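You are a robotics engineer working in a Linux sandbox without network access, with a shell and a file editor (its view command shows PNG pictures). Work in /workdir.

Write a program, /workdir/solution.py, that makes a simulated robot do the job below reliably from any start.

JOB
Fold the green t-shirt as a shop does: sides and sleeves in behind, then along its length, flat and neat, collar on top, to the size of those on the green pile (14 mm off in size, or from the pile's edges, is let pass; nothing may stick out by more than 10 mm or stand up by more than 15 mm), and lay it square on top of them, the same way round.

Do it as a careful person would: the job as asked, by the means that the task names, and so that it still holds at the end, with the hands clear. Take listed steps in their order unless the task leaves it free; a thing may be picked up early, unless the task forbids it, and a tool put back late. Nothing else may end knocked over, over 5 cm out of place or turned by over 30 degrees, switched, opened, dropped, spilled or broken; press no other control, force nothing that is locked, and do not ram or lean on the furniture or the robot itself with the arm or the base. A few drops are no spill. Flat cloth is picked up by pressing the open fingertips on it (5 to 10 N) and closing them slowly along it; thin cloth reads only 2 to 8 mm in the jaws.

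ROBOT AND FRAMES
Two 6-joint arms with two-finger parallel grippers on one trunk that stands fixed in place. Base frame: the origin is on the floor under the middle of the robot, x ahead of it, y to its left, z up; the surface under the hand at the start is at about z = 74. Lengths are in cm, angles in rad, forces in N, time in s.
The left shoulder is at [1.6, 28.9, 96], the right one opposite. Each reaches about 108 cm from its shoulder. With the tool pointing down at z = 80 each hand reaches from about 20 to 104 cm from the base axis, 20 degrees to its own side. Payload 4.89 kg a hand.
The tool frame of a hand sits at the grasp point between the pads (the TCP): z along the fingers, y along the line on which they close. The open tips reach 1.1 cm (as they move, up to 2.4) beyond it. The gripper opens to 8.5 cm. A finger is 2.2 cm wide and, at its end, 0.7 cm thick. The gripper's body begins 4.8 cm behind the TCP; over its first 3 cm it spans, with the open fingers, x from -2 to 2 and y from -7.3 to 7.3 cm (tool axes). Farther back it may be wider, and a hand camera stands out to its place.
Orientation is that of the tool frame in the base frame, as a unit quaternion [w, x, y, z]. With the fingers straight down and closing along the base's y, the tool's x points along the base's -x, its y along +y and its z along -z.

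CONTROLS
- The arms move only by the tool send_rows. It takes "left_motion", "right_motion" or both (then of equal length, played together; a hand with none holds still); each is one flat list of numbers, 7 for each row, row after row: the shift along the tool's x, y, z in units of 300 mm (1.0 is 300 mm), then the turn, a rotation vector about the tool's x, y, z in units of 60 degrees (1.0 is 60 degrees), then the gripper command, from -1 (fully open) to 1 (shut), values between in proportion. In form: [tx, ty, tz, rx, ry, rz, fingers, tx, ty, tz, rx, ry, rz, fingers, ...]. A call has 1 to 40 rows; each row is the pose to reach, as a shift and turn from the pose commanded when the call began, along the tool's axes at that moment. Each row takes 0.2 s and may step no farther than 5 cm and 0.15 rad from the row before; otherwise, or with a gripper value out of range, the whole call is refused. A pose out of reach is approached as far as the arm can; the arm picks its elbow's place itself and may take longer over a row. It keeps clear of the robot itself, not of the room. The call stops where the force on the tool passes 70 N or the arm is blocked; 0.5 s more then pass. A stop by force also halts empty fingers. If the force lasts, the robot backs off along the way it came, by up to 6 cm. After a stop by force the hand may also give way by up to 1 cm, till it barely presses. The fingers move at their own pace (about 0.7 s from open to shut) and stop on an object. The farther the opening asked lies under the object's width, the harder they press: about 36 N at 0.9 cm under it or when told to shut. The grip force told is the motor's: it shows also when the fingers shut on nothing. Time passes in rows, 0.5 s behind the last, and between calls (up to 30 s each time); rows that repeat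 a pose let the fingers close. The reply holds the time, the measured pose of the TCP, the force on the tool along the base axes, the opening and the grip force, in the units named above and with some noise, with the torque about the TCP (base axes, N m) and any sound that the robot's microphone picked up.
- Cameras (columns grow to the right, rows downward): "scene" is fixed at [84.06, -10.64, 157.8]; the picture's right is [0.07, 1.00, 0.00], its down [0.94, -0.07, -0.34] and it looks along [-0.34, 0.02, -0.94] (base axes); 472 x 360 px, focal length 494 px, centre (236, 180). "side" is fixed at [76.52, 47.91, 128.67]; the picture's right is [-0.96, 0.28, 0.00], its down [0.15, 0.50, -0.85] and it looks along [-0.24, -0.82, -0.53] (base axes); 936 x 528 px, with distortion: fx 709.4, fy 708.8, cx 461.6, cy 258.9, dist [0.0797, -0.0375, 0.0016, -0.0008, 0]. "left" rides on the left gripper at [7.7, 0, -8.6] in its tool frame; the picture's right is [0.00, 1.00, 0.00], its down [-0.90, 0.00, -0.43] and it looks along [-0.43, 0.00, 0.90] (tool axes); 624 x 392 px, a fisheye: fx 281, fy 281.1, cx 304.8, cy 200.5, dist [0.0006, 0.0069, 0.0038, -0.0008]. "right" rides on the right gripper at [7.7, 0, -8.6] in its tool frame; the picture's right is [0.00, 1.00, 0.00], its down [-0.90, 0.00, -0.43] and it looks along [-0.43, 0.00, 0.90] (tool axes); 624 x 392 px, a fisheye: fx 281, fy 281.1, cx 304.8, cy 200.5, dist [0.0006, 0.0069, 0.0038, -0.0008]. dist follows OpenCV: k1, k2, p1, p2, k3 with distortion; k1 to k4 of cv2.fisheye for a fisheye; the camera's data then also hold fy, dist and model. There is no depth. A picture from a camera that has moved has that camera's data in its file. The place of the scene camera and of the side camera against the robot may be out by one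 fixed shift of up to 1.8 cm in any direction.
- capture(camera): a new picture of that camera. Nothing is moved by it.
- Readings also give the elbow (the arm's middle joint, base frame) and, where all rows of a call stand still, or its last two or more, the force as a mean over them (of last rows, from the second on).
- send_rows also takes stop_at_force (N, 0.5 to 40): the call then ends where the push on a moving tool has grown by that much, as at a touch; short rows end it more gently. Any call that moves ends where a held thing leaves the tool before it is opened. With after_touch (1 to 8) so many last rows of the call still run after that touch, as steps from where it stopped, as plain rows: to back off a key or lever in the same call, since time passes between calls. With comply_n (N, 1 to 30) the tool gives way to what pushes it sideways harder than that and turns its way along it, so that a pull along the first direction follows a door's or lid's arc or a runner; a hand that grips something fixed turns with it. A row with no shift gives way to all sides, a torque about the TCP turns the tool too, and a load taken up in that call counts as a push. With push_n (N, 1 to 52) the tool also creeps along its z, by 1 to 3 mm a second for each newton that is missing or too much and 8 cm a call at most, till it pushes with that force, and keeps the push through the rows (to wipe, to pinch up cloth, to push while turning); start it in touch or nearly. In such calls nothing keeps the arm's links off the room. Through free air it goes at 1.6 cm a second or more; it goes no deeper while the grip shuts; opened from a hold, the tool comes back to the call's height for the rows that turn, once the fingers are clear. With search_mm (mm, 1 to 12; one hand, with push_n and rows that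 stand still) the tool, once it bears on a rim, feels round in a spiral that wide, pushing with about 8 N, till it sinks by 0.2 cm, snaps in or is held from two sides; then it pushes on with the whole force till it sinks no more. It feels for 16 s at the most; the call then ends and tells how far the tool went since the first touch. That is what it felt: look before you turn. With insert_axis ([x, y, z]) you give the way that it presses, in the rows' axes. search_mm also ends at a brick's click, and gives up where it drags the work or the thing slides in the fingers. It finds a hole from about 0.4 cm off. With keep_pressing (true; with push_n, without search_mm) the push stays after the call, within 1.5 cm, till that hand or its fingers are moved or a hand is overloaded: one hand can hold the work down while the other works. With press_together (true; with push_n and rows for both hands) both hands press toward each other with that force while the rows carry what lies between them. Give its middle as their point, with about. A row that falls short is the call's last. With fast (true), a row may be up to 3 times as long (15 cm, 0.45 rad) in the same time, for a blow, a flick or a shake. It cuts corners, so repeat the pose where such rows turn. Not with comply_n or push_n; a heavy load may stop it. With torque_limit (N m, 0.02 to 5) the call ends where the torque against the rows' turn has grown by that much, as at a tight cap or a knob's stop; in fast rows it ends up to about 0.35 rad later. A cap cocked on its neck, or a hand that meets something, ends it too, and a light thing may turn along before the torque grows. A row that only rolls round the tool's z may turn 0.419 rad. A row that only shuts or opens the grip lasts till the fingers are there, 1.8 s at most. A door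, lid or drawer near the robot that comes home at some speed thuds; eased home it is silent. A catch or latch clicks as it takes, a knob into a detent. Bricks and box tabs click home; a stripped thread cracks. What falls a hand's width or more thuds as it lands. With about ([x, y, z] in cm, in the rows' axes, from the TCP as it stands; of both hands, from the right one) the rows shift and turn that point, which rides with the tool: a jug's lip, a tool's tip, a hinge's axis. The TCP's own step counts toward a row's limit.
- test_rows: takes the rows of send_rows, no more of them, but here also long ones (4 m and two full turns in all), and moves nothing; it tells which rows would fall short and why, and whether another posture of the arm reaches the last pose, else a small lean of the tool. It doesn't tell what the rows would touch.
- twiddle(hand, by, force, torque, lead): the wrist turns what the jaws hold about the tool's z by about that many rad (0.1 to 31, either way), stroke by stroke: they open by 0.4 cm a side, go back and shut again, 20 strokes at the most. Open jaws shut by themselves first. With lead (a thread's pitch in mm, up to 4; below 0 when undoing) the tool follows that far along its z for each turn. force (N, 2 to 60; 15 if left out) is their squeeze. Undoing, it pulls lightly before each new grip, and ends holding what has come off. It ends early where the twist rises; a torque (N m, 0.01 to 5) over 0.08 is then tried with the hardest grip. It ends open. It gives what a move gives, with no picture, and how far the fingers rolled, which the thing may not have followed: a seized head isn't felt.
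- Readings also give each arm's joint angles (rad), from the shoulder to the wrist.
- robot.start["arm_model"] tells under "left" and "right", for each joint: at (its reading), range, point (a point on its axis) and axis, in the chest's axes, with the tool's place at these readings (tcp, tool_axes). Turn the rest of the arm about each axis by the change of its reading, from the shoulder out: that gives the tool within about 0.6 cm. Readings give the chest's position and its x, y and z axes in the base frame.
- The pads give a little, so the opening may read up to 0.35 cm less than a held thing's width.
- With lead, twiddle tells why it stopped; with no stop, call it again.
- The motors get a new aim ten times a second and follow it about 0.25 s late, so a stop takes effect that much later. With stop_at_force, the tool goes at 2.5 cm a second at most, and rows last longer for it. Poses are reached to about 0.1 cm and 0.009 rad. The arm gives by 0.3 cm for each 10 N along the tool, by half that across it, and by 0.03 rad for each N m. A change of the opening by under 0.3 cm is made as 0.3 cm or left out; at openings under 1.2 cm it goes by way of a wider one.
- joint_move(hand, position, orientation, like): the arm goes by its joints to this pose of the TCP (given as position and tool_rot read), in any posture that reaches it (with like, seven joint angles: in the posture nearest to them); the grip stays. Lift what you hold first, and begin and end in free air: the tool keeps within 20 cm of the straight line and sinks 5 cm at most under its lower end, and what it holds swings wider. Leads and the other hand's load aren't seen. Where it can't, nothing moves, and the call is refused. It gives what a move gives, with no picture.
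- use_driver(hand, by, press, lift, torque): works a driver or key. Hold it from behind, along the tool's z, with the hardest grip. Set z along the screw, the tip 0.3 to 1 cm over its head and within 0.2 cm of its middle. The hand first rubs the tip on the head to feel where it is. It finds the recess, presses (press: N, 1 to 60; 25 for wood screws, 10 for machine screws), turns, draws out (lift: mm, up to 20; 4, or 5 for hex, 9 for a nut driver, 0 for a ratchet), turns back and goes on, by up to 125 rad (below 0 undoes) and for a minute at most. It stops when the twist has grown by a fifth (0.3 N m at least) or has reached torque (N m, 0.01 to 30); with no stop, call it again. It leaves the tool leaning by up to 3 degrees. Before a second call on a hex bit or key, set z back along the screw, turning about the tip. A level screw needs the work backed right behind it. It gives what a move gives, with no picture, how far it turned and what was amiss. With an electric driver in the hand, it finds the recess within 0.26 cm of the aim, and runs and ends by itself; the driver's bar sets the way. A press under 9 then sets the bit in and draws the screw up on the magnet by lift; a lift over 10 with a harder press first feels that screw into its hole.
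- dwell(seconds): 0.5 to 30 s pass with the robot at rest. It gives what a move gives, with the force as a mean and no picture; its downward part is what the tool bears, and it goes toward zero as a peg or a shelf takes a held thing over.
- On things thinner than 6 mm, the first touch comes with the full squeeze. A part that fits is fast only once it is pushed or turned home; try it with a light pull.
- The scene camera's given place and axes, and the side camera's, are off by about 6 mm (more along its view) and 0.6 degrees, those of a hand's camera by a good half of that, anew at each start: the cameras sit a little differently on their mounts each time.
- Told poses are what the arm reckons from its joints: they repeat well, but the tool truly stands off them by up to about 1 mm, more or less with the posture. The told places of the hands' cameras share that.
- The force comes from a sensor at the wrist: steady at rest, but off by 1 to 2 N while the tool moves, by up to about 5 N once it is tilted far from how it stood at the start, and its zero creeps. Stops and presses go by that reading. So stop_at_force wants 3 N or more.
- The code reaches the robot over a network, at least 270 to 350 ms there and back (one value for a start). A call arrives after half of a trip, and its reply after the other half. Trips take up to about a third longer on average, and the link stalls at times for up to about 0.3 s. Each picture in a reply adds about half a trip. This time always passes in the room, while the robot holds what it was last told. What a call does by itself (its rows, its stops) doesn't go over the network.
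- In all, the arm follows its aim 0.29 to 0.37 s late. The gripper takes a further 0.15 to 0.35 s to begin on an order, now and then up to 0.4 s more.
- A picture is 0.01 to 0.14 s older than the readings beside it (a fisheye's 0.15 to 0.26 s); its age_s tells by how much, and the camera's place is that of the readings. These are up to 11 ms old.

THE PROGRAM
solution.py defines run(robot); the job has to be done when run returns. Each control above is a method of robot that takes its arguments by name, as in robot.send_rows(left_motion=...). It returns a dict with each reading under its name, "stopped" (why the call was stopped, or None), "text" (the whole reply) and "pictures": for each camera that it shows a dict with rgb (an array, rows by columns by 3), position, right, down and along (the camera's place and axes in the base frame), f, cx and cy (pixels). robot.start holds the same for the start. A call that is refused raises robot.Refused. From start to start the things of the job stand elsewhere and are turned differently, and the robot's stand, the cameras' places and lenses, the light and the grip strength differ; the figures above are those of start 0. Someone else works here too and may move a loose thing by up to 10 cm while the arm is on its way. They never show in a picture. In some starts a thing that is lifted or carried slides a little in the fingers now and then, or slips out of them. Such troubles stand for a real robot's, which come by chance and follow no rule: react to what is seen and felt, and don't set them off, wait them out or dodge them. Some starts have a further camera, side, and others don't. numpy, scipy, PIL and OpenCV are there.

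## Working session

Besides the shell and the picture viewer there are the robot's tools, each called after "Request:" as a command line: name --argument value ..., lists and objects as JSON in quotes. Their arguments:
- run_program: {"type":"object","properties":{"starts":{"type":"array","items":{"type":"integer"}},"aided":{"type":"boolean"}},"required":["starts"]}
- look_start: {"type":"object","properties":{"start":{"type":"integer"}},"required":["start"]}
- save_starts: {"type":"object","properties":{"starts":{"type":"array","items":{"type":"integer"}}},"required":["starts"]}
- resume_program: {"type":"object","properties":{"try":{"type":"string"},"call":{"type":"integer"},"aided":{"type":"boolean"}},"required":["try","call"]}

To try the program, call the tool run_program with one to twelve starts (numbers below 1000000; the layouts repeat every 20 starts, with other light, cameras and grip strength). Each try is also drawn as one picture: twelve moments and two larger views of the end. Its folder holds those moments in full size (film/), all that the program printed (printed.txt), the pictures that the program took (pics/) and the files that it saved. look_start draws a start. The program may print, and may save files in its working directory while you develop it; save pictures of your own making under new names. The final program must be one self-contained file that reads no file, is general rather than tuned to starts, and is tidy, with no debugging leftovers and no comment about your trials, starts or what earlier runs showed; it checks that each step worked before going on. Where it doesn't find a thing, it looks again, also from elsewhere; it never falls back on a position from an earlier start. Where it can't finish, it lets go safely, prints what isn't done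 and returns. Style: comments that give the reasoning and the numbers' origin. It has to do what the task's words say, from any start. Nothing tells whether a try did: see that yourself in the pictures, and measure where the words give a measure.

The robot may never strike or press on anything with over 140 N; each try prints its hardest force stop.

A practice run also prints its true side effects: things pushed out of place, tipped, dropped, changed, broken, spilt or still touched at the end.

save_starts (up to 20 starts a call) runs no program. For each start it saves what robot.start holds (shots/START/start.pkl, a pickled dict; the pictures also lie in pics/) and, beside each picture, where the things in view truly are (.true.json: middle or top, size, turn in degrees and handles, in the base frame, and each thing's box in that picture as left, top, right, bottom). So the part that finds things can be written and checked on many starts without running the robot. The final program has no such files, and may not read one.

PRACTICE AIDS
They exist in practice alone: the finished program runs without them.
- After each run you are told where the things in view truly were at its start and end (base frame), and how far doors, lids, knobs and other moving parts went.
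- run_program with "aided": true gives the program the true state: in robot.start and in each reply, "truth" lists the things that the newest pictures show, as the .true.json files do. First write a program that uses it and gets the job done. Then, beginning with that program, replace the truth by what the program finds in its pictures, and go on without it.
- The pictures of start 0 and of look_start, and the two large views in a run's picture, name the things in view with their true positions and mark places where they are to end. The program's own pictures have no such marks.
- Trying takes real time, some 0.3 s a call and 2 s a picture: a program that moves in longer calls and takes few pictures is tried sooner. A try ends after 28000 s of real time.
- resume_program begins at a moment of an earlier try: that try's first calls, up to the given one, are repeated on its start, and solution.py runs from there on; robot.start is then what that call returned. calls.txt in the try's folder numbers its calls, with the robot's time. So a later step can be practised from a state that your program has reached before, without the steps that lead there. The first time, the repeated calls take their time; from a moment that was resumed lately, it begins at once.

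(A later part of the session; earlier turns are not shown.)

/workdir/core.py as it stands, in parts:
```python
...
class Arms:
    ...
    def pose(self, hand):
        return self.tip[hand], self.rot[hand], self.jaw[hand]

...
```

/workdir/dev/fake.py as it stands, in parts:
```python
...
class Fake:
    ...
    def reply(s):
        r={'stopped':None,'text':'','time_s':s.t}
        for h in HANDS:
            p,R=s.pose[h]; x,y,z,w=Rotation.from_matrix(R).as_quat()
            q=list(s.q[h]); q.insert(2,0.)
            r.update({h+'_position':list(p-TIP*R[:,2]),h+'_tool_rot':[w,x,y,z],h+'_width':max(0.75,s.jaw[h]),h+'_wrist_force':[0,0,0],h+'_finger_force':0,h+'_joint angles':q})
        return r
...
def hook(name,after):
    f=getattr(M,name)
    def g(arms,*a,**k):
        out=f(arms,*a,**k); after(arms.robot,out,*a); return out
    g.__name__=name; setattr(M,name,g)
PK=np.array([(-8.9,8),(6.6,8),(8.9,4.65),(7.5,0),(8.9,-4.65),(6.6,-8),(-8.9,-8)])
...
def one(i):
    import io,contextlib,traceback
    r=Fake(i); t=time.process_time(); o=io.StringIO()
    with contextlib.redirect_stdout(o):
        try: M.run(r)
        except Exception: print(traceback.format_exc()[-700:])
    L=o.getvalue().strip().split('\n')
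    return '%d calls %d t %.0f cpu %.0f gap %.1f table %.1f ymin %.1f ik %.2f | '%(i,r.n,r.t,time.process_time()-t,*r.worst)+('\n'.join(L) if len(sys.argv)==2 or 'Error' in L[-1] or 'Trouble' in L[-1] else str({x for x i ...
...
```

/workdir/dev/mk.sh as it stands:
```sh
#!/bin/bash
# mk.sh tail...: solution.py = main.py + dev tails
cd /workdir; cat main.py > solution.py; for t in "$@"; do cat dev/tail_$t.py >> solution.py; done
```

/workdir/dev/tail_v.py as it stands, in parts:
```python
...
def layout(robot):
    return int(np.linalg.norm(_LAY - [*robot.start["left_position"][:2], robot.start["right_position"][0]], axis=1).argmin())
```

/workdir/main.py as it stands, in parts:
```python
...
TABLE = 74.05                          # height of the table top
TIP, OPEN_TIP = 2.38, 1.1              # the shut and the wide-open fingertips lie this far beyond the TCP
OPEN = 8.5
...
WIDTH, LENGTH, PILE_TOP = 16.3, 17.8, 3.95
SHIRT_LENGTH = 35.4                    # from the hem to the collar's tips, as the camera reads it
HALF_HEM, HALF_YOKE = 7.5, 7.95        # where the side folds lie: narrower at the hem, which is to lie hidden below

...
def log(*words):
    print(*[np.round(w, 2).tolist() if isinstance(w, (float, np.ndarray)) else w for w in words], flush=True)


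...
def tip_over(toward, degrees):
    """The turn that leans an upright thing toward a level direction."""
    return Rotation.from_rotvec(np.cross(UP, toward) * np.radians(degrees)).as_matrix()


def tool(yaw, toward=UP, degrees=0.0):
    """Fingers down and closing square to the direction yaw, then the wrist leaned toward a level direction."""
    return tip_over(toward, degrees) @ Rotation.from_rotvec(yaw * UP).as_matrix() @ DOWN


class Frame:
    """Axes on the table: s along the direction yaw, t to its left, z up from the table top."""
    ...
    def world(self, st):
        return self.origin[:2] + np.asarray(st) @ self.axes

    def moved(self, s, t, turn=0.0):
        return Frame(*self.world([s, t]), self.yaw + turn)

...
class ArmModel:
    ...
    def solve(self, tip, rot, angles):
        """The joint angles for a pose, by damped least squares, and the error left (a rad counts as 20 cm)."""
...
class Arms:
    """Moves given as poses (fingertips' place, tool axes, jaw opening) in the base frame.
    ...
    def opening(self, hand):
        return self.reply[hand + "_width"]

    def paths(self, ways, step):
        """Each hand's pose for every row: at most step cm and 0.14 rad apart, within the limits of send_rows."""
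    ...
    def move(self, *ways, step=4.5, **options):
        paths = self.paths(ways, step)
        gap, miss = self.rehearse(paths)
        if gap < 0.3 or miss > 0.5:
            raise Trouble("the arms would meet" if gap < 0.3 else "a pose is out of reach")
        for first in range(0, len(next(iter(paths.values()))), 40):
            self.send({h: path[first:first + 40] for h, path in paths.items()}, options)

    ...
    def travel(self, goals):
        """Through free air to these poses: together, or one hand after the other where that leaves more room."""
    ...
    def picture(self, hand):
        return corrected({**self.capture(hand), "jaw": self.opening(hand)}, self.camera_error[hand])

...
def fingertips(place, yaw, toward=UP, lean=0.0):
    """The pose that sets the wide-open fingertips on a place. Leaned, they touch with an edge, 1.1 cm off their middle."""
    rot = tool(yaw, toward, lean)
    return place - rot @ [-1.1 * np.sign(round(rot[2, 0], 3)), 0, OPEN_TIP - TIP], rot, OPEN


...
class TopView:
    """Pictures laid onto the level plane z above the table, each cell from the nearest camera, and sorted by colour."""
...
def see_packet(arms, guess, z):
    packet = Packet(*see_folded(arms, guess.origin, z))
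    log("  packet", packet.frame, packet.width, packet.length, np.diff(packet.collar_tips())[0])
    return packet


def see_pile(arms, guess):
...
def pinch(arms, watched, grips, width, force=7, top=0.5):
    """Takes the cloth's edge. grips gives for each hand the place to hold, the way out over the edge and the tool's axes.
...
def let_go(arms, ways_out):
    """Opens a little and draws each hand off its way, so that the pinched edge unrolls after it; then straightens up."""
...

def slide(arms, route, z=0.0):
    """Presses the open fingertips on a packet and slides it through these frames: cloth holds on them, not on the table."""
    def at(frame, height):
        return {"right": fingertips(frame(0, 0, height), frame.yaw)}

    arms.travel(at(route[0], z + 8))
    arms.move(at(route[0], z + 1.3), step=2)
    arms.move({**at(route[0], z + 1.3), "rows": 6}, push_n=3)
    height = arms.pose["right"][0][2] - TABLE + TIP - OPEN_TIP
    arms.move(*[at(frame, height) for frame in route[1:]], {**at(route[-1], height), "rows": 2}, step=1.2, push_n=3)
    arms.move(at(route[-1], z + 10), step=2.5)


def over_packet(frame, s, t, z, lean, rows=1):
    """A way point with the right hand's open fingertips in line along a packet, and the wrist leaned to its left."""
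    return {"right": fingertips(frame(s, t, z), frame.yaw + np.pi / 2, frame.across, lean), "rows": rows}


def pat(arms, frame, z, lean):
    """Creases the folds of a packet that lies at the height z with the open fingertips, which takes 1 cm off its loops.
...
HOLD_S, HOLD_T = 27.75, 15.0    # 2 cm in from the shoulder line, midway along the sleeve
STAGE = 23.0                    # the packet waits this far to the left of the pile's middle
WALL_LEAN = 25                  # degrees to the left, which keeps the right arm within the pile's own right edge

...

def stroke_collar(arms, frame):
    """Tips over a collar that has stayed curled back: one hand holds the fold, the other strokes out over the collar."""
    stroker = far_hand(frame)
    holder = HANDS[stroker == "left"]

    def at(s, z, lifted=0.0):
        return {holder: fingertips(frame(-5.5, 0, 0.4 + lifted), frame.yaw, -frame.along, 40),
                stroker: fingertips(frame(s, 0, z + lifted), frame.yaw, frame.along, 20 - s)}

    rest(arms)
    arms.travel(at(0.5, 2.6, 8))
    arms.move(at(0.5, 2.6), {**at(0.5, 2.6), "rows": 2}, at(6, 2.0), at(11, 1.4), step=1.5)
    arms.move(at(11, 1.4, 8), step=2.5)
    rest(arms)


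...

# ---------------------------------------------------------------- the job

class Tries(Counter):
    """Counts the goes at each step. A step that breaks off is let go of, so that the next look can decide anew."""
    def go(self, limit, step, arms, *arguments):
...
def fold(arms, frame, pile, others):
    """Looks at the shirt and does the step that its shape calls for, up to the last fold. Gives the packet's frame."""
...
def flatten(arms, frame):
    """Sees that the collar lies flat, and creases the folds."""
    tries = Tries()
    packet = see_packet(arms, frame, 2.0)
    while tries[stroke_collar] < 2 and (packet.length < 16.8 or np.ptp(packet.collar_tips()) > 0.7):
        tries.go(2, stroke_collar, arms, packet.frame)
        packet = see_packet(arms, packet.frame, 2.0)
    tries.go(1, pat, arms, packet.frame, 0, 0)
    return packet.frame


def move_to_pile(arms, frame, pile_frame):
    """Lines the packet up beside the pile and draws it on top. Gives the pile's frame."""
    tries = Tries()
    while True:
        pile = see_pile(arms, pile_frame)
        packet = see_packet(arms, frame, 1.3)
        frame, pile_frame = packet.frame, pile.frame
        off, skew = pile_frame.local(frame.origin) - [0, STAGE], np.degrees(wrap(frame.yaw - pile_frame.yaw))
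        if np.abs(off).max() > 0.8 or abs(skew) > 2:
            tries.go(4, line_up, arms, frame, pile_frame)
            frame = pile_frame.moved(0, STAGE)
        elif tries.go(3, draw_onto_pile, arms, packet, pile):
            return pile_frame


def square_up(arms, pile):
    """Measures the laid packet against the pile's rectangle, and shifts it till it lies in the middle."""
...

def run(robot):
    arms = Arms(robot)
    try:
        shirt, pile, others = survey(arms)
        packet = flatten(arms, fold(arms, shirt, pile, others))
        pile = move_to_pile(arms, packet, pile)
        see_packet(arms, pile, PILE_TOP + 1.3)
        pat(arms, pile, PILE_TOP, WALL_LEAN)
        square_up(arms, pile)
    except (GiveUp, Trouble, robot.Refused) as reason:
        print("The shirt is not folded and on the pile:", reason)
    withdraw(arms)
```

View /workdir/dev/s.png

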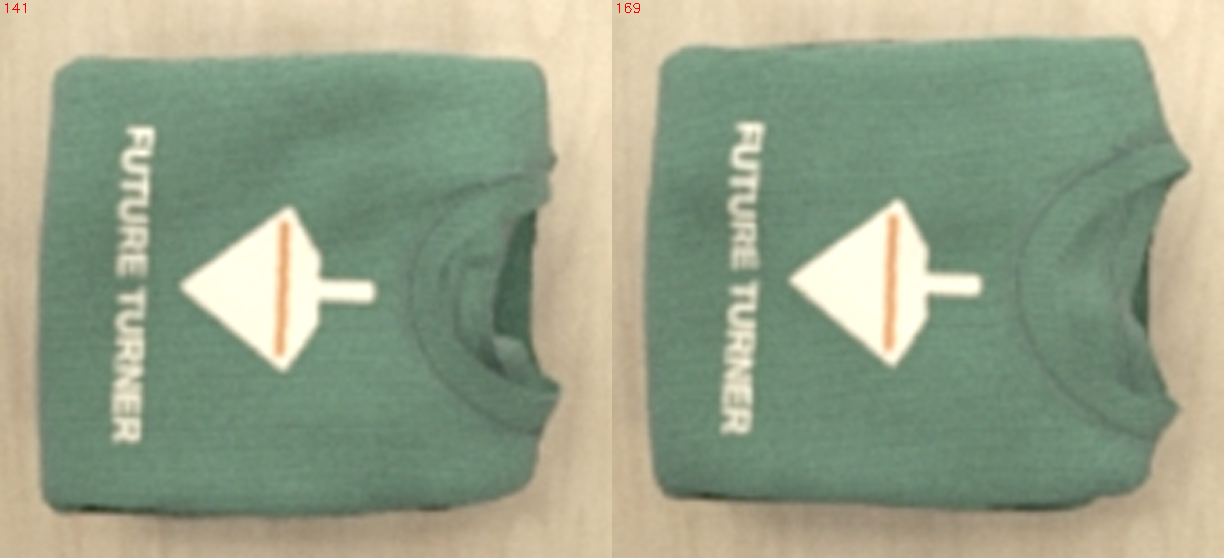

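```bash
cd /workdir && python3 - <<'EOF'
s=open('main.py').read()
def cut(s,a,b,new):
    i=s.index(a); j=s.index(b,i); return s[:i]+new+s[j:]
s=cut(s,'def slide(arms','def over_packet','')
s=cut(s,'def stroke_collar','# ---------------------------------------------------------------- the job','''def stroke_collar(arms, frame, z):
    """Combs the collar flat by spreading the jaws: one finger stands on the chest, the other strokes out over the neck."""
    def at(jaw, height):
        tip, rot, _ = over_packet(frame, 0.6 + jaw / 2, 0, z + height, WALL_LEAN)["right"]
        drawn_back = (TIP - OPEN_TIP) * (1 - (jaw / OPEN) ** 2.8)    # the fingers move on arcs
        return {"right": (tip - drawn_back * rot[:, 2], rot, jaw)}

    arms.travel(at(1.5, 8))
    arms.move(at(1.5, 0.55), {**at(1.5, 0.55), "rows": 2}, *[{**at(jaw, 0.55), "rows": 2} for jaw in np.linspace(2.5, OPEN, 7)],
              {**at(OPEN, 0.55), "rows": 2}, step=2)
    arms.move(at(OPEN, 8), step=2.5)


def by_neck(frame, s, z, ahead, jaw=0.0):
    """A way point with the right hand on a packet's middle line, its jaws closing along it, its wrist leaned ahead."""
    return {"right": (frame(s, 0, z), tip_over(frame.across, WALL_LEAN) @ tool(frame.yaw + np.pi / 2, frame.along, ahead), jaw)}


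def lay_down(arms, frame, z):
    """Lets the fold of the hanging packet touch down at the height z, and lays the collar end ahead of it."""
    end = NECK + 1.2
    arms.move(by_neck(frame, -5.6, z + NECK + 10, 0), by_neck(frame, -3.6, z + NECK + 7.5, 0), by_neck(frame, end - 4.8, z + 8, 5),
              by_neck(frame, end - 1.8, z + 5, 15), by_neck(frame, end, z + 2, 25), step=1.5)
    arms.picture("right")
    let_go(arms, {"right": frame.along})


def carry_to_pile(arms, packet, pile):
    """Takes the neck and the hem below it in one pinch. Hung from there, the packet keeps its sides shut in its fold."""
    start, goal = packet.frame, pile.frame
    place, rot, _ = by_neck(start, NECK, 0, 9)["right"]
    pinch(arms, [packet], {"right": (place, start.along, rot)}, 9.2 - NECK, top=0.8)
    log("  held", arms.opening("right"))
    arms.move(by_neck(start, NECK - 1, 5, 5), by_neck(start, NECK - 5, 11, 0), step=2)
    arms.picture("right")
    log("  held", arms.opening("right"))
    over = by_neck(goal, -5.6, PILE_TOP + NECK + 12.5, 0)
    arms.move(by_neck(start, NECK - 8, PILE_TOP + NECK + 12.5, 0), over, {**over, "rows": 3}, step=2.5)
    arms.picture("right")
    lay_down(arms, goal, PILE_TOP)
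    return goal


''')
s=s.replace('''STAGE = 23.0                    # the packet waits this far to the left of the pile's middle
''','''NECK = 3.6                      # the packet is held this far ahead of its middle
''')
s=s.replace("tries.go(2, stroke_collar, arms, packet.frame)","tries.go(2, stroke_collar, arms, packet.frame, 0)")
s=cut(s,'def move_to_pile','def run(','''def move_to_pile(arms, frame, pile_frame):
    """Lays the packet on the pile. Gives the pile's frame."""
    tries = Tries()
    while True:
        pile = see_pile(arms, pile_frame)
        packet = see_packet(arms, frame, 1.3)
        frame, pile_frame = packet.frame, pile.frame
        if tries.go(3, carry_to_pile, arms, packet, pile):
            return pile_frame


''')
s=s.replace('''        pat(arms, pile, PILE_TOP, WALL_LEAN)
        square_up(arms, pile)
''','''        stroke_collar(arms, pile, PILE_TOP)
        see_packet(arms, pile, PILE_TOP + 1.3)
        pat(arms, pile, PILE_TOP, WALL_LEAN)
        see_packet(arms, pile, PILE_TOP + 1.1)
''')
s=s.replace("HALF_HEM, HALF_YOKE = 7.5, 7.95 ","HALF_HEM, HALF_YOKE = 7.6, 8.1  ")
open('main.py','w').write(s)
EOF
cat > dev/tail_e.py <<'EOF'

_run = run
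def run(robot):
    global NECK
    NECK = (3.0, 3.6, 4.2)[layout(robot) % 3]
    print("NECK", NECK)
    _run(robot)
EOF
cat dev/fake.py
```

```text
# a robot with a make-believe world: follows rows by IK, draws flat polygons; the steps are assumed to work
import sys,pickle,json,time,glob; sys.path.insert(0,'/workdir')
import solution as M, numpy as np, cv2
from solution import *
class Fake:
    class Refused(Exception): pass
    def __init__(s,start):
        s.start=pickle.load(open(f'/workdir/shots/{start}/start.pkl','rb'))
        T=sum((json.load(open(f))['things'] for f in sorted(glob.glob(f'/workdir/shots/{start}/pics/*.true.json'))),[])
        sh=[t for t in T if t['name']=='green t-shirt'][0]; oc=np.array(sh['own_corners']); o=(oc[0]+oc[1])/2; d=np.array(sh['neck'])-o
        p=max((t for t in T if t['name'].startswith('folded')),key=lambda t:t['centre'][2]); s.pile=Frame(*p['centre'][:2],np.radians(p['yaw']+90))
        du=[t for t in T if t['name']=='duster'][0]; s.duster=cv2.convexHull(np.array(du['corners']+du['own_corners'],np.float32)[:,:2].copy())[:,0]
        s.shirt=(Frame(*o[:2],np.arctan2(d[1],d[0])),SHIRT,0.2,(24,0))
        s.M={h:ArmModel(s.start['arm_model'][h],np.array([0,0,96.])) for h in HANDS}
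        s.q={h:s.M[h].home.copy() for h in HANDS}; s.pose={h:s.M[h].forward(s.q[h])[:2] for h in HANDS}; s.jaw={h:8.5 for h in HANDS}; s.t=0; s.worst=[99,99,99,0]; s.n=0
        s.cam=s.start['pictures']['right']; s.start.update(s.reply())
    def reply(s):
        r={'stopped':None,'text':'','time_s':s.t}
        for h in HANDS:
            p,R=s.pose[h]; x,y,z,w=Rotation.from_matrix(R).as_quat()
            q=list(s.q[h]); q.insert(2,0.)
            r.update({h+'_position':list(p-TIP*R[:,2]),h+'_tool_rot':[w,x,y,z],h+'_width':max(0.75,s.jaw[h]),h+'_wrist_force':[0,0,0],h+'_finger_force':0,h+'_joint angles':q})
        return r
    def send_rows(s,**k):
        rows={h:np.reshape(k[h+'_motion'],(-1,7)) for h in HANDS if h+'_motion' in k}; p0=dict(s.pose); s.n+=1
        for r in rows.values():
            assert 1<=len(r)<=40; r0=np.vstack([np.zeros(7),r]); assert np.linalg.norm(np.diff(r0[:,:3],axis=0),axis=1).max()*30<=5,'step'
            Q=Rotation.from_rotvec(r0[:,3:6]*np.pi/3); assert (Q[:-1].inv()*Q[1:]).magnitude().max()<=0.15,'turn'
        for i in range(len(next(iter(rows.values())))):
            e=0
            for h,r in rows.items():
                p,R=p0[h]; R1=R@Rotation.from_rotvec(r[i,3:6]*np.pi/3).as_matrix(); p1=p-TIP*R[:,2]+R@r[i,:3]*30+TIP*R1[:,2]
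                s.pose[h]=(p1,R1); s.jaw[h]=(1-r[i,6])*4.25; s.q[h],err=s.M[h].solve(p1,R1,s.q[h]); e=max(e,err)
            a,b=[s.M[h].balls(s.q[h],s.jaw[h]) for h in HANDS]; A=np.vstack([a,b]); big=A[A[:,3]>2]; far=A[A[:,0]>15]
            s.worst=[min(s.worst[0],(cdist(a[:,:3],b[:,:3])-a[:,3:]-b[:,3]).min()),min(s.worst[1],(big[:,2]-big[:,3]).min()-TABLE),min(s.worst[2],(far[:,1]-far[:,3]).min()),max(s.worst[3],e)]; s.t+=.2
        s.t+=0.9
        return s.reply()
    def capture(s,camera):
        if camera=='side': return {}
        p,R=s.pose[camera]; c=dict(s.cam); c['position']=p-TIP*R[:,2]+R@CAMERA
        for k,v in zip(CAMERA_AXES,([0,1,0],[-.903,0,-.43],[-.43,0,.903])): c[k]=R@v
        H,W=c['rgb'].shape[:2]; u,v=np.meshgrid(np.arange(W),np.arange(H)); x,y=(u-c['cx'])/c['f'],(v-c['cy'])/c['fy']; r=np.hypot(x,y)+1e-9; a=r
        for _ in range(4): a=r/np.polyval(list(c['dist'])[::-1]+[1],a**2)
        d=(np.sin(a)*x/r)[...,None]*c['right']+(np.sin(a)*y/r)[...,None]*c['down']+np.cos(a)[...,None]*c['along']
        im=np.zeros((H,W,3),np.uint8); im[:]=(205,180,140); sq=np.array([(2,2),(2,-2),(-2,-2),(-2,2)]); fr,poly,z,mark=s.shirt
        L=[(s.duster,1.5,(220,190,60)),(s.pile.world(FOLDED),3.2,(85,120,85)),(s.pile.world(sq+[-2.8,0]),3.2,(230,220,200)),(fr.world(poly),z,(85,120,85))]
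        if mark: L.append((fr.world(sq+mark),z,(230,220,200)))
        for P,z,col in L:
            xy=c['position'][:2]+d[...,:2]*((TABLE+z-c['position'][2])/np.minimum(d[...,2:],-1e-3))
            m=np.zeros((2400,2400),np.uint8); cv2.fillPoly(m,[np.round((np.asarray(P)+[0,60])*20).astype(np.int32)],1); m=cv2.erode(m,np.ones((5,5)))
            im[cv2.remap(m,(xy[...,0]*20).astype(np.float32),((xy[...,1]+60)*20).astype(np.float32),cv2.INTER_NEAREST)>0]=col
        c['rgb']=im; return {'pictures':{camera:c}}
def hook(name,after):
    f=getattr(M,name)
    def g(arms,*a,**k):
        out=f(arms,*a,**k); after(arms.robot,out,*a); return out
    g.__name__=name; setattr(M,name,g)
PK=np.array([(-8.9,8),(6.6,8),(8.9,4.65),(7.5,0),(8.9,-4.65),(6.6,-8),(-8.9,-8)])
hook('turn_over',lambda r,o,sh,place,*a:setattr(r,'shirt',(place,SHIRT,0.2,None)))
hook('fold_side',lambda r,o,sh,side,*a:setattr(r,'shirt',(r.shirt[0],outline(1 if side>0 else 2),0.4,None)))
hook('fold_length',lambda r,o,*a:setattr(r,'shirt',(r.shirt[0].moved(6.5,0,np.pi),PK*[0.9,1],1.5,(-2.8,0))))
hook('stroke_collar',lambda r,o,*a:setattr(r,'shirt',(r.shirt[0],PK,1.5,(-2.8,0))))
hook('nudge',lambda r,o,*a:setattr(r,'shirt',(r.pile,PK,5.2,(-2.8,0))))
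hook('slide',lambda r,o,route,*a:setattr(r,'shirt',(route[-1],*r.shirt[1:])))
hook('draw_onto_pile',lambda r,o,*a:setattr(r,'shirt',(r.pile.moved(0.3,-0.7,0.04),PK,5.2,(-2.8,0))))
def one(i):
    import io,contextlib,traceback
    r=Fake(i); t=time.process_time(); o=io.StringIO()
    with contextlib.redirect_stdout(o):
        try: M.run(r)
        except Exception: print(traceback.format_exc()[-700:])
    L=o.getvalue().strip().split('\n')
    return '%d calls %d t %.0f cpu %.0f gap %.1f table %.1f ymin %.1f ik %.2f | '%(i,r.n,r.t,time.process_time()-t,*r.worst)+('\n'.join(L) if len(sys.argv)==2 or 'Error' in L[-1] or 'Trouble' in L[-1] else str({x for x in L if 'Broke' in x or 'moved' in x} or '')+L[-1])
if __name__=='__main__':
    import multiprocessing as mp
    for x in mp.Pool().imap(one,[int(a) for a in sys.argv[1:]] or range(20)): print(x,flush=True)
```

```bash
cd /workdir && python3 - <<'EOF'
s=open('dev/fake.py').read()
a=s.index("hook('stroke_collar'"); b=s.index("def one(i)")
s=s[:a]+'''hook('stroke_collar',lambda r,o,*a:setattr(r,'shirt',(r.shirt[0],PK,*r.shirt[2:])))
hook('lay_down',lambda r,o,fr,z:setattr(r,'shirt',(fr.moved(0.3,-0.3,0.02),PK,1.3+z,(-2.8,0))))
'''+s[b:]
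open('dev/fake.py','w').write(s)
EOF
dev/mk.sh v e; OMP_NUM_THREADS=1 python3 dev/fake.py 2>&1 | cut -c1-170; dev/mk.sh truth v e
```

```text
0 calls 124 t 269 cpu 7 gap 4.8 table 3.6 ymin -63.7 ik 0.05 |   packet (72.64, -46.89, -23.0 deg) 16.17 17.88 -0.06
1 calls 124 t 267 cpu 7 gap 4.8 table 3.6 ymin -50.4 ik 0.05 |   packet (70.76, -35.02, 14.1 deg) 16.16 17.92 0.01
2 calls 124 t 268 cpu 7 gap 4.6 table 3.6 ymin -51.7 ik 0.05 |   packet (48.99, -36.32, 30.1 deg) 16.1 17.9 -0.1
3 calls 105 t 239 cpu 8 gap 4.1 table 3.6 ymin -46.9 ik 0.05 | {'Broke off carry to pile: a pose is out of reach'}The shirt is not folded and on the pile: carry to pile d
4 calls 124 t 267 cpu 7 gap 4.8 table 3.6 ymin -51.1 ik 0.05 |   packet (57.15, -31.66, -24.1 deg) 16.14 17.87 -0.01
5 calls 124 t 267 cpu 8 gap 4.8 table 3.6 ymin -50.6 ik 0.05 |   packet (69.97, -34.77, 22.2 deg) 16.13 17.9 -0.03
6 calls 124 t 267 cpu 7 gap 4.7 table 3.6 ymin -50.8 ik 0.05 |   packet (51.01, -34.72, 33.1 deg) 16.09 17.82 -0.02
7 calls 124 t 268 cpu 8 gap 4.7 table 3.6 ymin -55.4 ik 0.05 |   packet (64.70, -40.54, 28.1 deg) 16.12 17.84 0.03
8 calls 124 t 267 cpu 7 gap 4.6 table 3.6 ymin -50.6 ik 0.05 |   packet (70.39, -34.00, 33.1 deg) 16.09 17.8 0.01
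9 calls 124 t 268 cpu 7 gap 4.7 table 3.6 ymin -53.9 ik 0.05 |   packet (61.19, -38.30, 33.1 deg) 16.08 17.8 0.02
10 calls 124 t 266 cpu 6 gap 4.7 table 3.6 ymin -49.4 ik 0.05 |   packet (68.16, -34.37, 6.2 deg) 16.15 17.89 -0.03
11 calls 124 t 268 cpu 7 gap 4.7 table 3.6 ymin -51.1 ik 0.05 |   packet (58.92, -36.34, 11.1 deg) 16.16 17.97 -0.05
12 calls 124 t 267 cpu 7 gap 4.7 table 3.6 ymin -56.7 ik 0.05 |   packet (55.55, -39.46, -20.9 deg) 16.14 17.87 0.02
13 calls 124 t 267 cpu 7 gap 4.7 table 3.6 ymin -50.6 ik 0.05 |   packet (53.40, -33.39, 5.2 deg) 16.17 17.95 0.04
14 calls 124 t 266 cpu 7 gap 4.7 table 3.6 ymin -52.5 ik 0.05 |   packet (71.35, -33.67, -20.0 deg) 16.12 17.88 0.06
15 calls 124 t 268 cpu 7 gap 4.7 table 3.6 ymin -52.1 ik 0.05 |   packet (50.08, -37.05, 26.2 deg) 16.1 17.84 0.03
16 calls 124 t 269 cpu 7 gap 4.6 table 3.6 ymin -56.0 ik 0.05 |   packet (47.26, -41.80, 19.4 deg) 16.13 17.89 0.08
17 calls 124 t 267 cpu 8 gap 4.6 table 3.6 ymin -51.1 ik 0.05 |   packet (54.95, -29.91, 31.4 deg) 16.08 17.85 0.02
18 calls 124 t 266 cpu 8 gap 4.8 table 3.6 ymin -48.7 ik 0.05 |   packet (59.67, -32.97, -2.7 deg) 16.18 17.91 0.06
19 calls 124 t 269 cpu 8 gap 4.7 table 3.6 ymin -51.7 ik 0.05 |   packet (45.75, -33.05, 0.4 deg) 16.18 17.82 0.07
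```

```bash
cd /workdir && python3 - <<'EOF'
s=open('dev/fake.py').read()
s=s.replace("; s.t+=.2\n","; s.t+=.2\n            s.note(far,e)\n")
s=s.replace("    def capture(s,camera):",'''    def note(s,far,e):
        f=sys._getframe(); names=[]
        while f: names.append(f.f_code.co_name); f=f.f_back
        nm=[n for n in names if n in ('lay_down','carry_to_pile','pat','stroke_collar','see_folded','survey','withdraw','see_shirt','turn_over','fold_side','fold_length','repick')]
        ext=s.pile.world(np.array([(a*8.9,b*8.15) for a in(1,-1) for b in(1,-1)]))[:,1].min()
        k=nm[0] if nm else '?'; s.out=getattr(s,'out',{}); s.out[k]=max(s.out.get(k,-99),ext-(far[:,1]-far[:,3]).min())
    def capture(s,camera):''')
s=s.replace("L=o.getvalue().strip().split('\\n')","L=o.getvalue().strip().split('\\n'); L[-1]=' '.join('%s %.1f'%(k[:7],v) for k,v in r.out.items() if v>3)+' '+(L[-1] if not L[-1].startswith('  ') else '')")
open('dev/fake.py','w').write(s)
EOF
dev/mk.sh v e; OMP_NUM_THREADS=1 python3 dev/fake.py 2>&1 | sed 's/calls.*ymin//' | cut -c1-150; ls runs/018_start12/pics runs/018_start12
```

```text
0  -63.7 ik 0.05 | see_fol 3.4 lay_dow 6.1 
1  -50.4 ik 0.05 | pat 5.6 lay_dow 3.2 
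2  -51.7 ik 0.05 | pat 4.1 
3  -46.9 ik 0.05 | {'Broke off carry to pile: a pose is out of reach'}survey 6.2 see_shi 6.9 turn_ov 6.9 fold_si 9.2 fold_le 9.2 see_fol 8.4 withdra 9
4  -51.1 ik 0.05 | survey 7.9 turn_ov 4.2 fold_si 4.5 fold_le 4.5 see_fol 5.9 pat 5.4 lay_dow 8.6 withdra 4.5 
5  -50.6 ik 0.05 | pat 5.2 
6  -50.8 ik 0.05 | pat 4.6 
7  -55.4 ik 0.05 | pat 3.7 
8  -50.6 ik 0.05 | pat 5.1 
9  -53.9 ik 0.05 | pat 4.0 
10  -49.4 ik 0.05 | turn_ov 5.7 fold_si 3.9 fold_le 3.9 pat 6.4 lay_dow 5.5 withdra 3.9 
11  -51.1 ik 0.05 | pat 5.4 lay_dow 3.6 
12  -56.7 ik 0.05 | see_fol 4.1 pat 3.9 lay_dow 6.7 
13  -50.6 ik 0.05 | survey 5.0 turn_ov 8.7 fold_si 5.1 fold_le 5.1 see_fol 3.2 pat 6.6 lay_dow 6.0 withdra 5.1 
14  -52.5 ik 0.05 | turn_ov 3.4 see_fol 5.6 pat 5.3 lay_dow 8.4 
15  -52.1 ik 0.05 | pat 4.0 
16  -56.0 ik 0.05 | turn_ov 3.9 
17  -51.1 ik 0.05 | survey 8.4 see_shi 3.2 turn_ov 9.8 fold_si 5.6 fold_le 5.6 pat 5.9 withdra 5.7 
18  -48.7 ik 0.05 | see_shi 3.1 turn_ov 6.1 fold_si 5.5 fold_le 5.5 see_fol 4.0 pat 6.7 lay_dow 7.3 withdra 5.5 
19  -51.7 ik 0.05 | survey 10.6 see_shi 3.4 turn_ov 10.6 fold_si 5.8 fold_le 5.8 see_fol 4.3 stroke_ 3.3 pat 7.0 lay_dow 7.2 withdra 5.9 ls: cannot access 'runs/018_start12/pics': No such file or directory
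ls: cannot access 'runs/018_start12': No such file or directory
```

```bash
cd /workdir && cat > dev/t9.py <<'EOF'
import sys,pickle,json,glob; sys.path.insert(0,'.'); sys.path.insert(0,'dev')
from main import *
from lib import loadpic
class R: start=pickle.load(open(f'shots/3/start.pkl','rb'))
arms=Arms(R); m=arms.models['right']; print(np.round(m.range,2).tolist())
P=Frame(45.8,-27.3,np.radians(17)); a=np.array(arms.reply["right_joint angles"])[m.moving]
for w in [by_neck(Frame(65,0,0),-4,20,0),by_neck(P,-5.6,20,0),by_neck(P,-5.6,17,0),by_neck(P,-3.6,15,0),by_neck(P,4.8,6,25)]:
    for tip,rot,j in arms.paths([w],4.5)['right']: a,e=m.solve(tip,rot,a)
    arms.pose['right']=w['right']; print(np.round(a,2),round(e,2))
# walls
done=set()
for D in sorted(glob.glob('runs/050*')+glob.glob('runs/048*')+glob.glob('runs/046*')+glob.glob('runs/047*')):
    L=int(D.split('start')[1])%20
    if L in done: continue
    cs=[c for c in map(loadpic,sorted(glob.glob(D+'/pics/*right.png'))) if c['along'][2]<-0.99 and c['position'][1]<-22]
    if not cs: continue
    c=cs[0]; c['jaw']=8.5; V=TopView([c],(c['position'][0],-50),(8,25),0,0.25)
    ys=V.xy[0,:,1]; fr=V.table.mean(0); done.add(L); print(L,'table to y',ys[fr>0.7].min(),'seen to',ys[V.seen.mean(0)>0.7].min())
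EOF
python3 dev/t9.py
```

```text
[[-2.97, 2.97], [-1.66, 1.95], [0.03, 2.86], [-1.15, 4.76], [-2.97, 2.97], [-3.05, 3.05]]
[ 0.59  0.7   1.08  1.52  1.93 -0.93] 0.0
[ 0.3  -0.17  2.26  2.1   2.01 -1.56] 0.0
[ 0.3  -0.11  2.31  2.2   2.01 -1.56] 0.0
[ 0.3  -0.02  2.3   2.27  2.01 -1.56] 0.0
[ 0.28  0.51  1.81  1.85  1.97 -1.39] 0.0
0 table to y -66.5 seen to -75.0
9 table to y -57.0 seen to -70.25
16 table to y -66.75 seen to -72.5
7 table to y -57.0 seen to -71.25
14 table to y -57.25 seen to -64.25
5 table to y -57.25 seen to -64.75
1 table to y -57.25 seen to -66.25
2 table to y -56.5 seen to -67.25
4 table to y -56.75 seen to -62.5
6 table to y -57.25 seen to -65.5
8 table to y -57.0 seen to -65.0
3 table to y -57.75 seen to -58.25
10 table to y -57.0 seen to -65.0
11 table to y -57.0 seen to -66.5
12 table to y -56.75 seen to -69.0
13 table to y -63.25 seen to -63.75
15 table to y -57.75 seen to -68.0
17 table to y -61.75 seen to -61.75
18 table to y -57.0 seen to -63.5
19 table to y -62.25 seen to -63.75
```

```bash
cd /workdir && cat > dev/t9.py <<'EOF'
import sys,pickle,json,glob; sys.path.insert(0,'.'); sys.path.insert(0,'dev')
from main import *
class R: start=pickle.load(open(f'shots/3/start.pkl','rb'))
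for y in (0,4,6,8):
  for x in (65,):
    arms=Arms(R); m=arms.models['right']; a=np.array(arms.reply["right_joint angles"])[m.moving]; F=Frame(x,y,0); out=[]
    for w in [by_neck(F,6,10,9),by_neck(F,6,0,9),by_neck(F,3,0,9),by_neck(F,2,5,5),by_neck(F,-5,20,0)]:
        for tip,rot,j in arms.paths([w],4.5)['right']: a,e=m.solve(tip,rot,a)
        arms.pose['right']=w['right']; out.append((round(a[2],2),round(e,2)))
    print(x,y,np.array(out).tolist())
EOF
python3 dev/t9.py
```

```text
65 0 [[0.58, 0.01], [0.68, 0.0], [0.84, 0.0], [0.94, 0.0], [1.11, 0.0]]
65 4 [[0.28, 0.0], [0.46, 0.0], [0.66, 0.02], [0.78, 0.0], [0.97, 0.0]]
65 6 [[0.03, 6.49], [0.28, 0.0], [0.55, 0.0], [0.69, 0.0], [0.89, 0.0]]
65 8 [[0.03, 19.68], [0.03, 7.0], [0.41, 0.01], [0.58, 0.0], [0.8, 0.0]]
```

```bash
cd /workdir && python3 - <<'EOF'
s=open('main.py').read()
def cut(s,a,b,new):
    i=s.index(a); j=s.index(b,i); return s[:i]+new+s[j:]
s=s.replace('def over_packet','''def slide(arms, start, goal):
    """Presses the open fingertips on a packet and slides it to another frame: cloth holds on them, not on the table."""
    def at(frame, height):
        return {"right": fingertips(frame(0, 0, height), frame.yaw)}

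    arms.travel(at(start, 8))
    arms.move(at(start, 1.3), step=2)
    arms.move({**at(start, 1.3), "rows": 6}, push_n=3)
    height = arms.pose["right"][0][2] - TABLE + TIP - OPEN_TIP
    arms.move(at(goal, height), {**at(goal, height), "rows": 2}, step=1.2, push_n=3)
    arms.move(at(goal, 10), step=2.5)


def over_packet''',1)
s=cut(s,'def by_neck','def carry_to_pile','''def by_neck(frame, s, z, ahead, jaw=0.0, rows=1):
    """A way point with the right hand on a packet's middle line, its jaws closing along it, its wrist leaned ahead."""
    rot = tip_over(frame.across, WALL_LEAN) @ tool(frame.yaw + np.pi / 2, frame.along, ahead)
    return {"right": (frame(s, 0, z), rot, jaw), "rows": rows}


def lay_down(arms, frame, z):
    """Lets the fold of the hanging packet touch down at the height z, and lays the collar end ahead of it."""
    end = NECK + 1.2
    arms.move(by_neck(frame, -5.6, z + NECK + 10, 0), by_neck(frame, -3.6, z + NECK + 7.5, 0), by_neck(frame, end - 4.8, z + 8, 5),
              by_neck(frame, end - 1.8, z + 5, 12), by_neck(frame, end, z + 2, 18), step=1.5)
    arms.picture("right")
    arms.move(by_neck(frame, end, z + 2.4, 18, 2.2, 2), by_neck(frame, end, z + 2.4, 18, 2.2, 2),
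              by_neck(frame, end + 2.6, z + 5, 10, 2.2), by_neck(frame, end + 2.6, z + 12, 0, 2.2), step=2.5)


''')
s=s.replace('''        if tries.go(3, carry_to_pile, arms, packet, pile):
''','''        near = Frame(min(frame.origin[0], 64), min(frame.origin[1], 1), frame.yaw)    # in reach with the wrist leaned
        if np.linalg.norm(near.origin - frame.origin) > 2.5:
            tries.go(3, slide, arms, frame, near)
        elif tries.go(3, carry_to_pile, arms, packet, pile):
''')
s=s.replace("WALL_LEAN = 25 ","WALL_LEAN = 27 ")
s=s.replace('''{**over, "rows": 3}''','''{**over, "rows": 3}''')
open('main.py','w').write(s)
s=open('dev/fake.py').read()
s=s.replace("hook('lay_down'","hook('slide',lambda r,o,a,b:setattr(r,'shirt',(b,*r.shirt[1:])))\nhook('lay_down'")
s=s.replace("if v>3)","if v+(-57-r.ext if r.ext>-52.05 else -67-r.ext)>-3.5)").replace("k=nm[0] if nm","s.ext=ext; k=nm[0] if nm")
open('dev/fake.py','w').write(s)
EOF
dev/mk.sh v e; OMP_NUM_THREADS=1 python3 dev/fake.py 2>&1 | sed 's/calls.*ymin//' | cut -c1-150
```

```text
0  -59.9 ik 0.05 |  
1  -49.7 ik 0.05 |  
2  -51.2 ik 0.05 |  
3  -47.0 ik 0.05 |  
4  -50.3 ik 0.05 |  
5  -50.0 ik 0.05 |  
6  -50.3 ik 0.05 |  
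7  -54.9 ik 0.05 | pat 3.2 
8  -50.1 ik 0.05 |  
9  -53.3 ik 0.05 |  
10  -48.8 ik 0.05 |  
11  -50.5 ik 0.05 |  
12  -53.3 ik 0.05 |  
13  -50.6 ik 0.05 |  
14  -48.8 ik 0.05 |  
15  -51.5 ik 0.05 |  
16  -56.0 ik 0.05 |  
17  -51.1 ik 0.05 |  
18  -47.5 ik 0.05 |  
19  -51.7 ik 0.05 |  
```

```bash
cd /workdir && sed -i 's/min(frame.origin\[1\], 1), frame.yaw)/min(frame.origin[1], 0.5), frame.yaw)/; s/near.origin - frame.origin) > 2.5/near.origin - frame.origin) > 2/' main.py && dev/mk.sh truth v e && python3 -m py_compile solution.py
```

```text
(no output)
```

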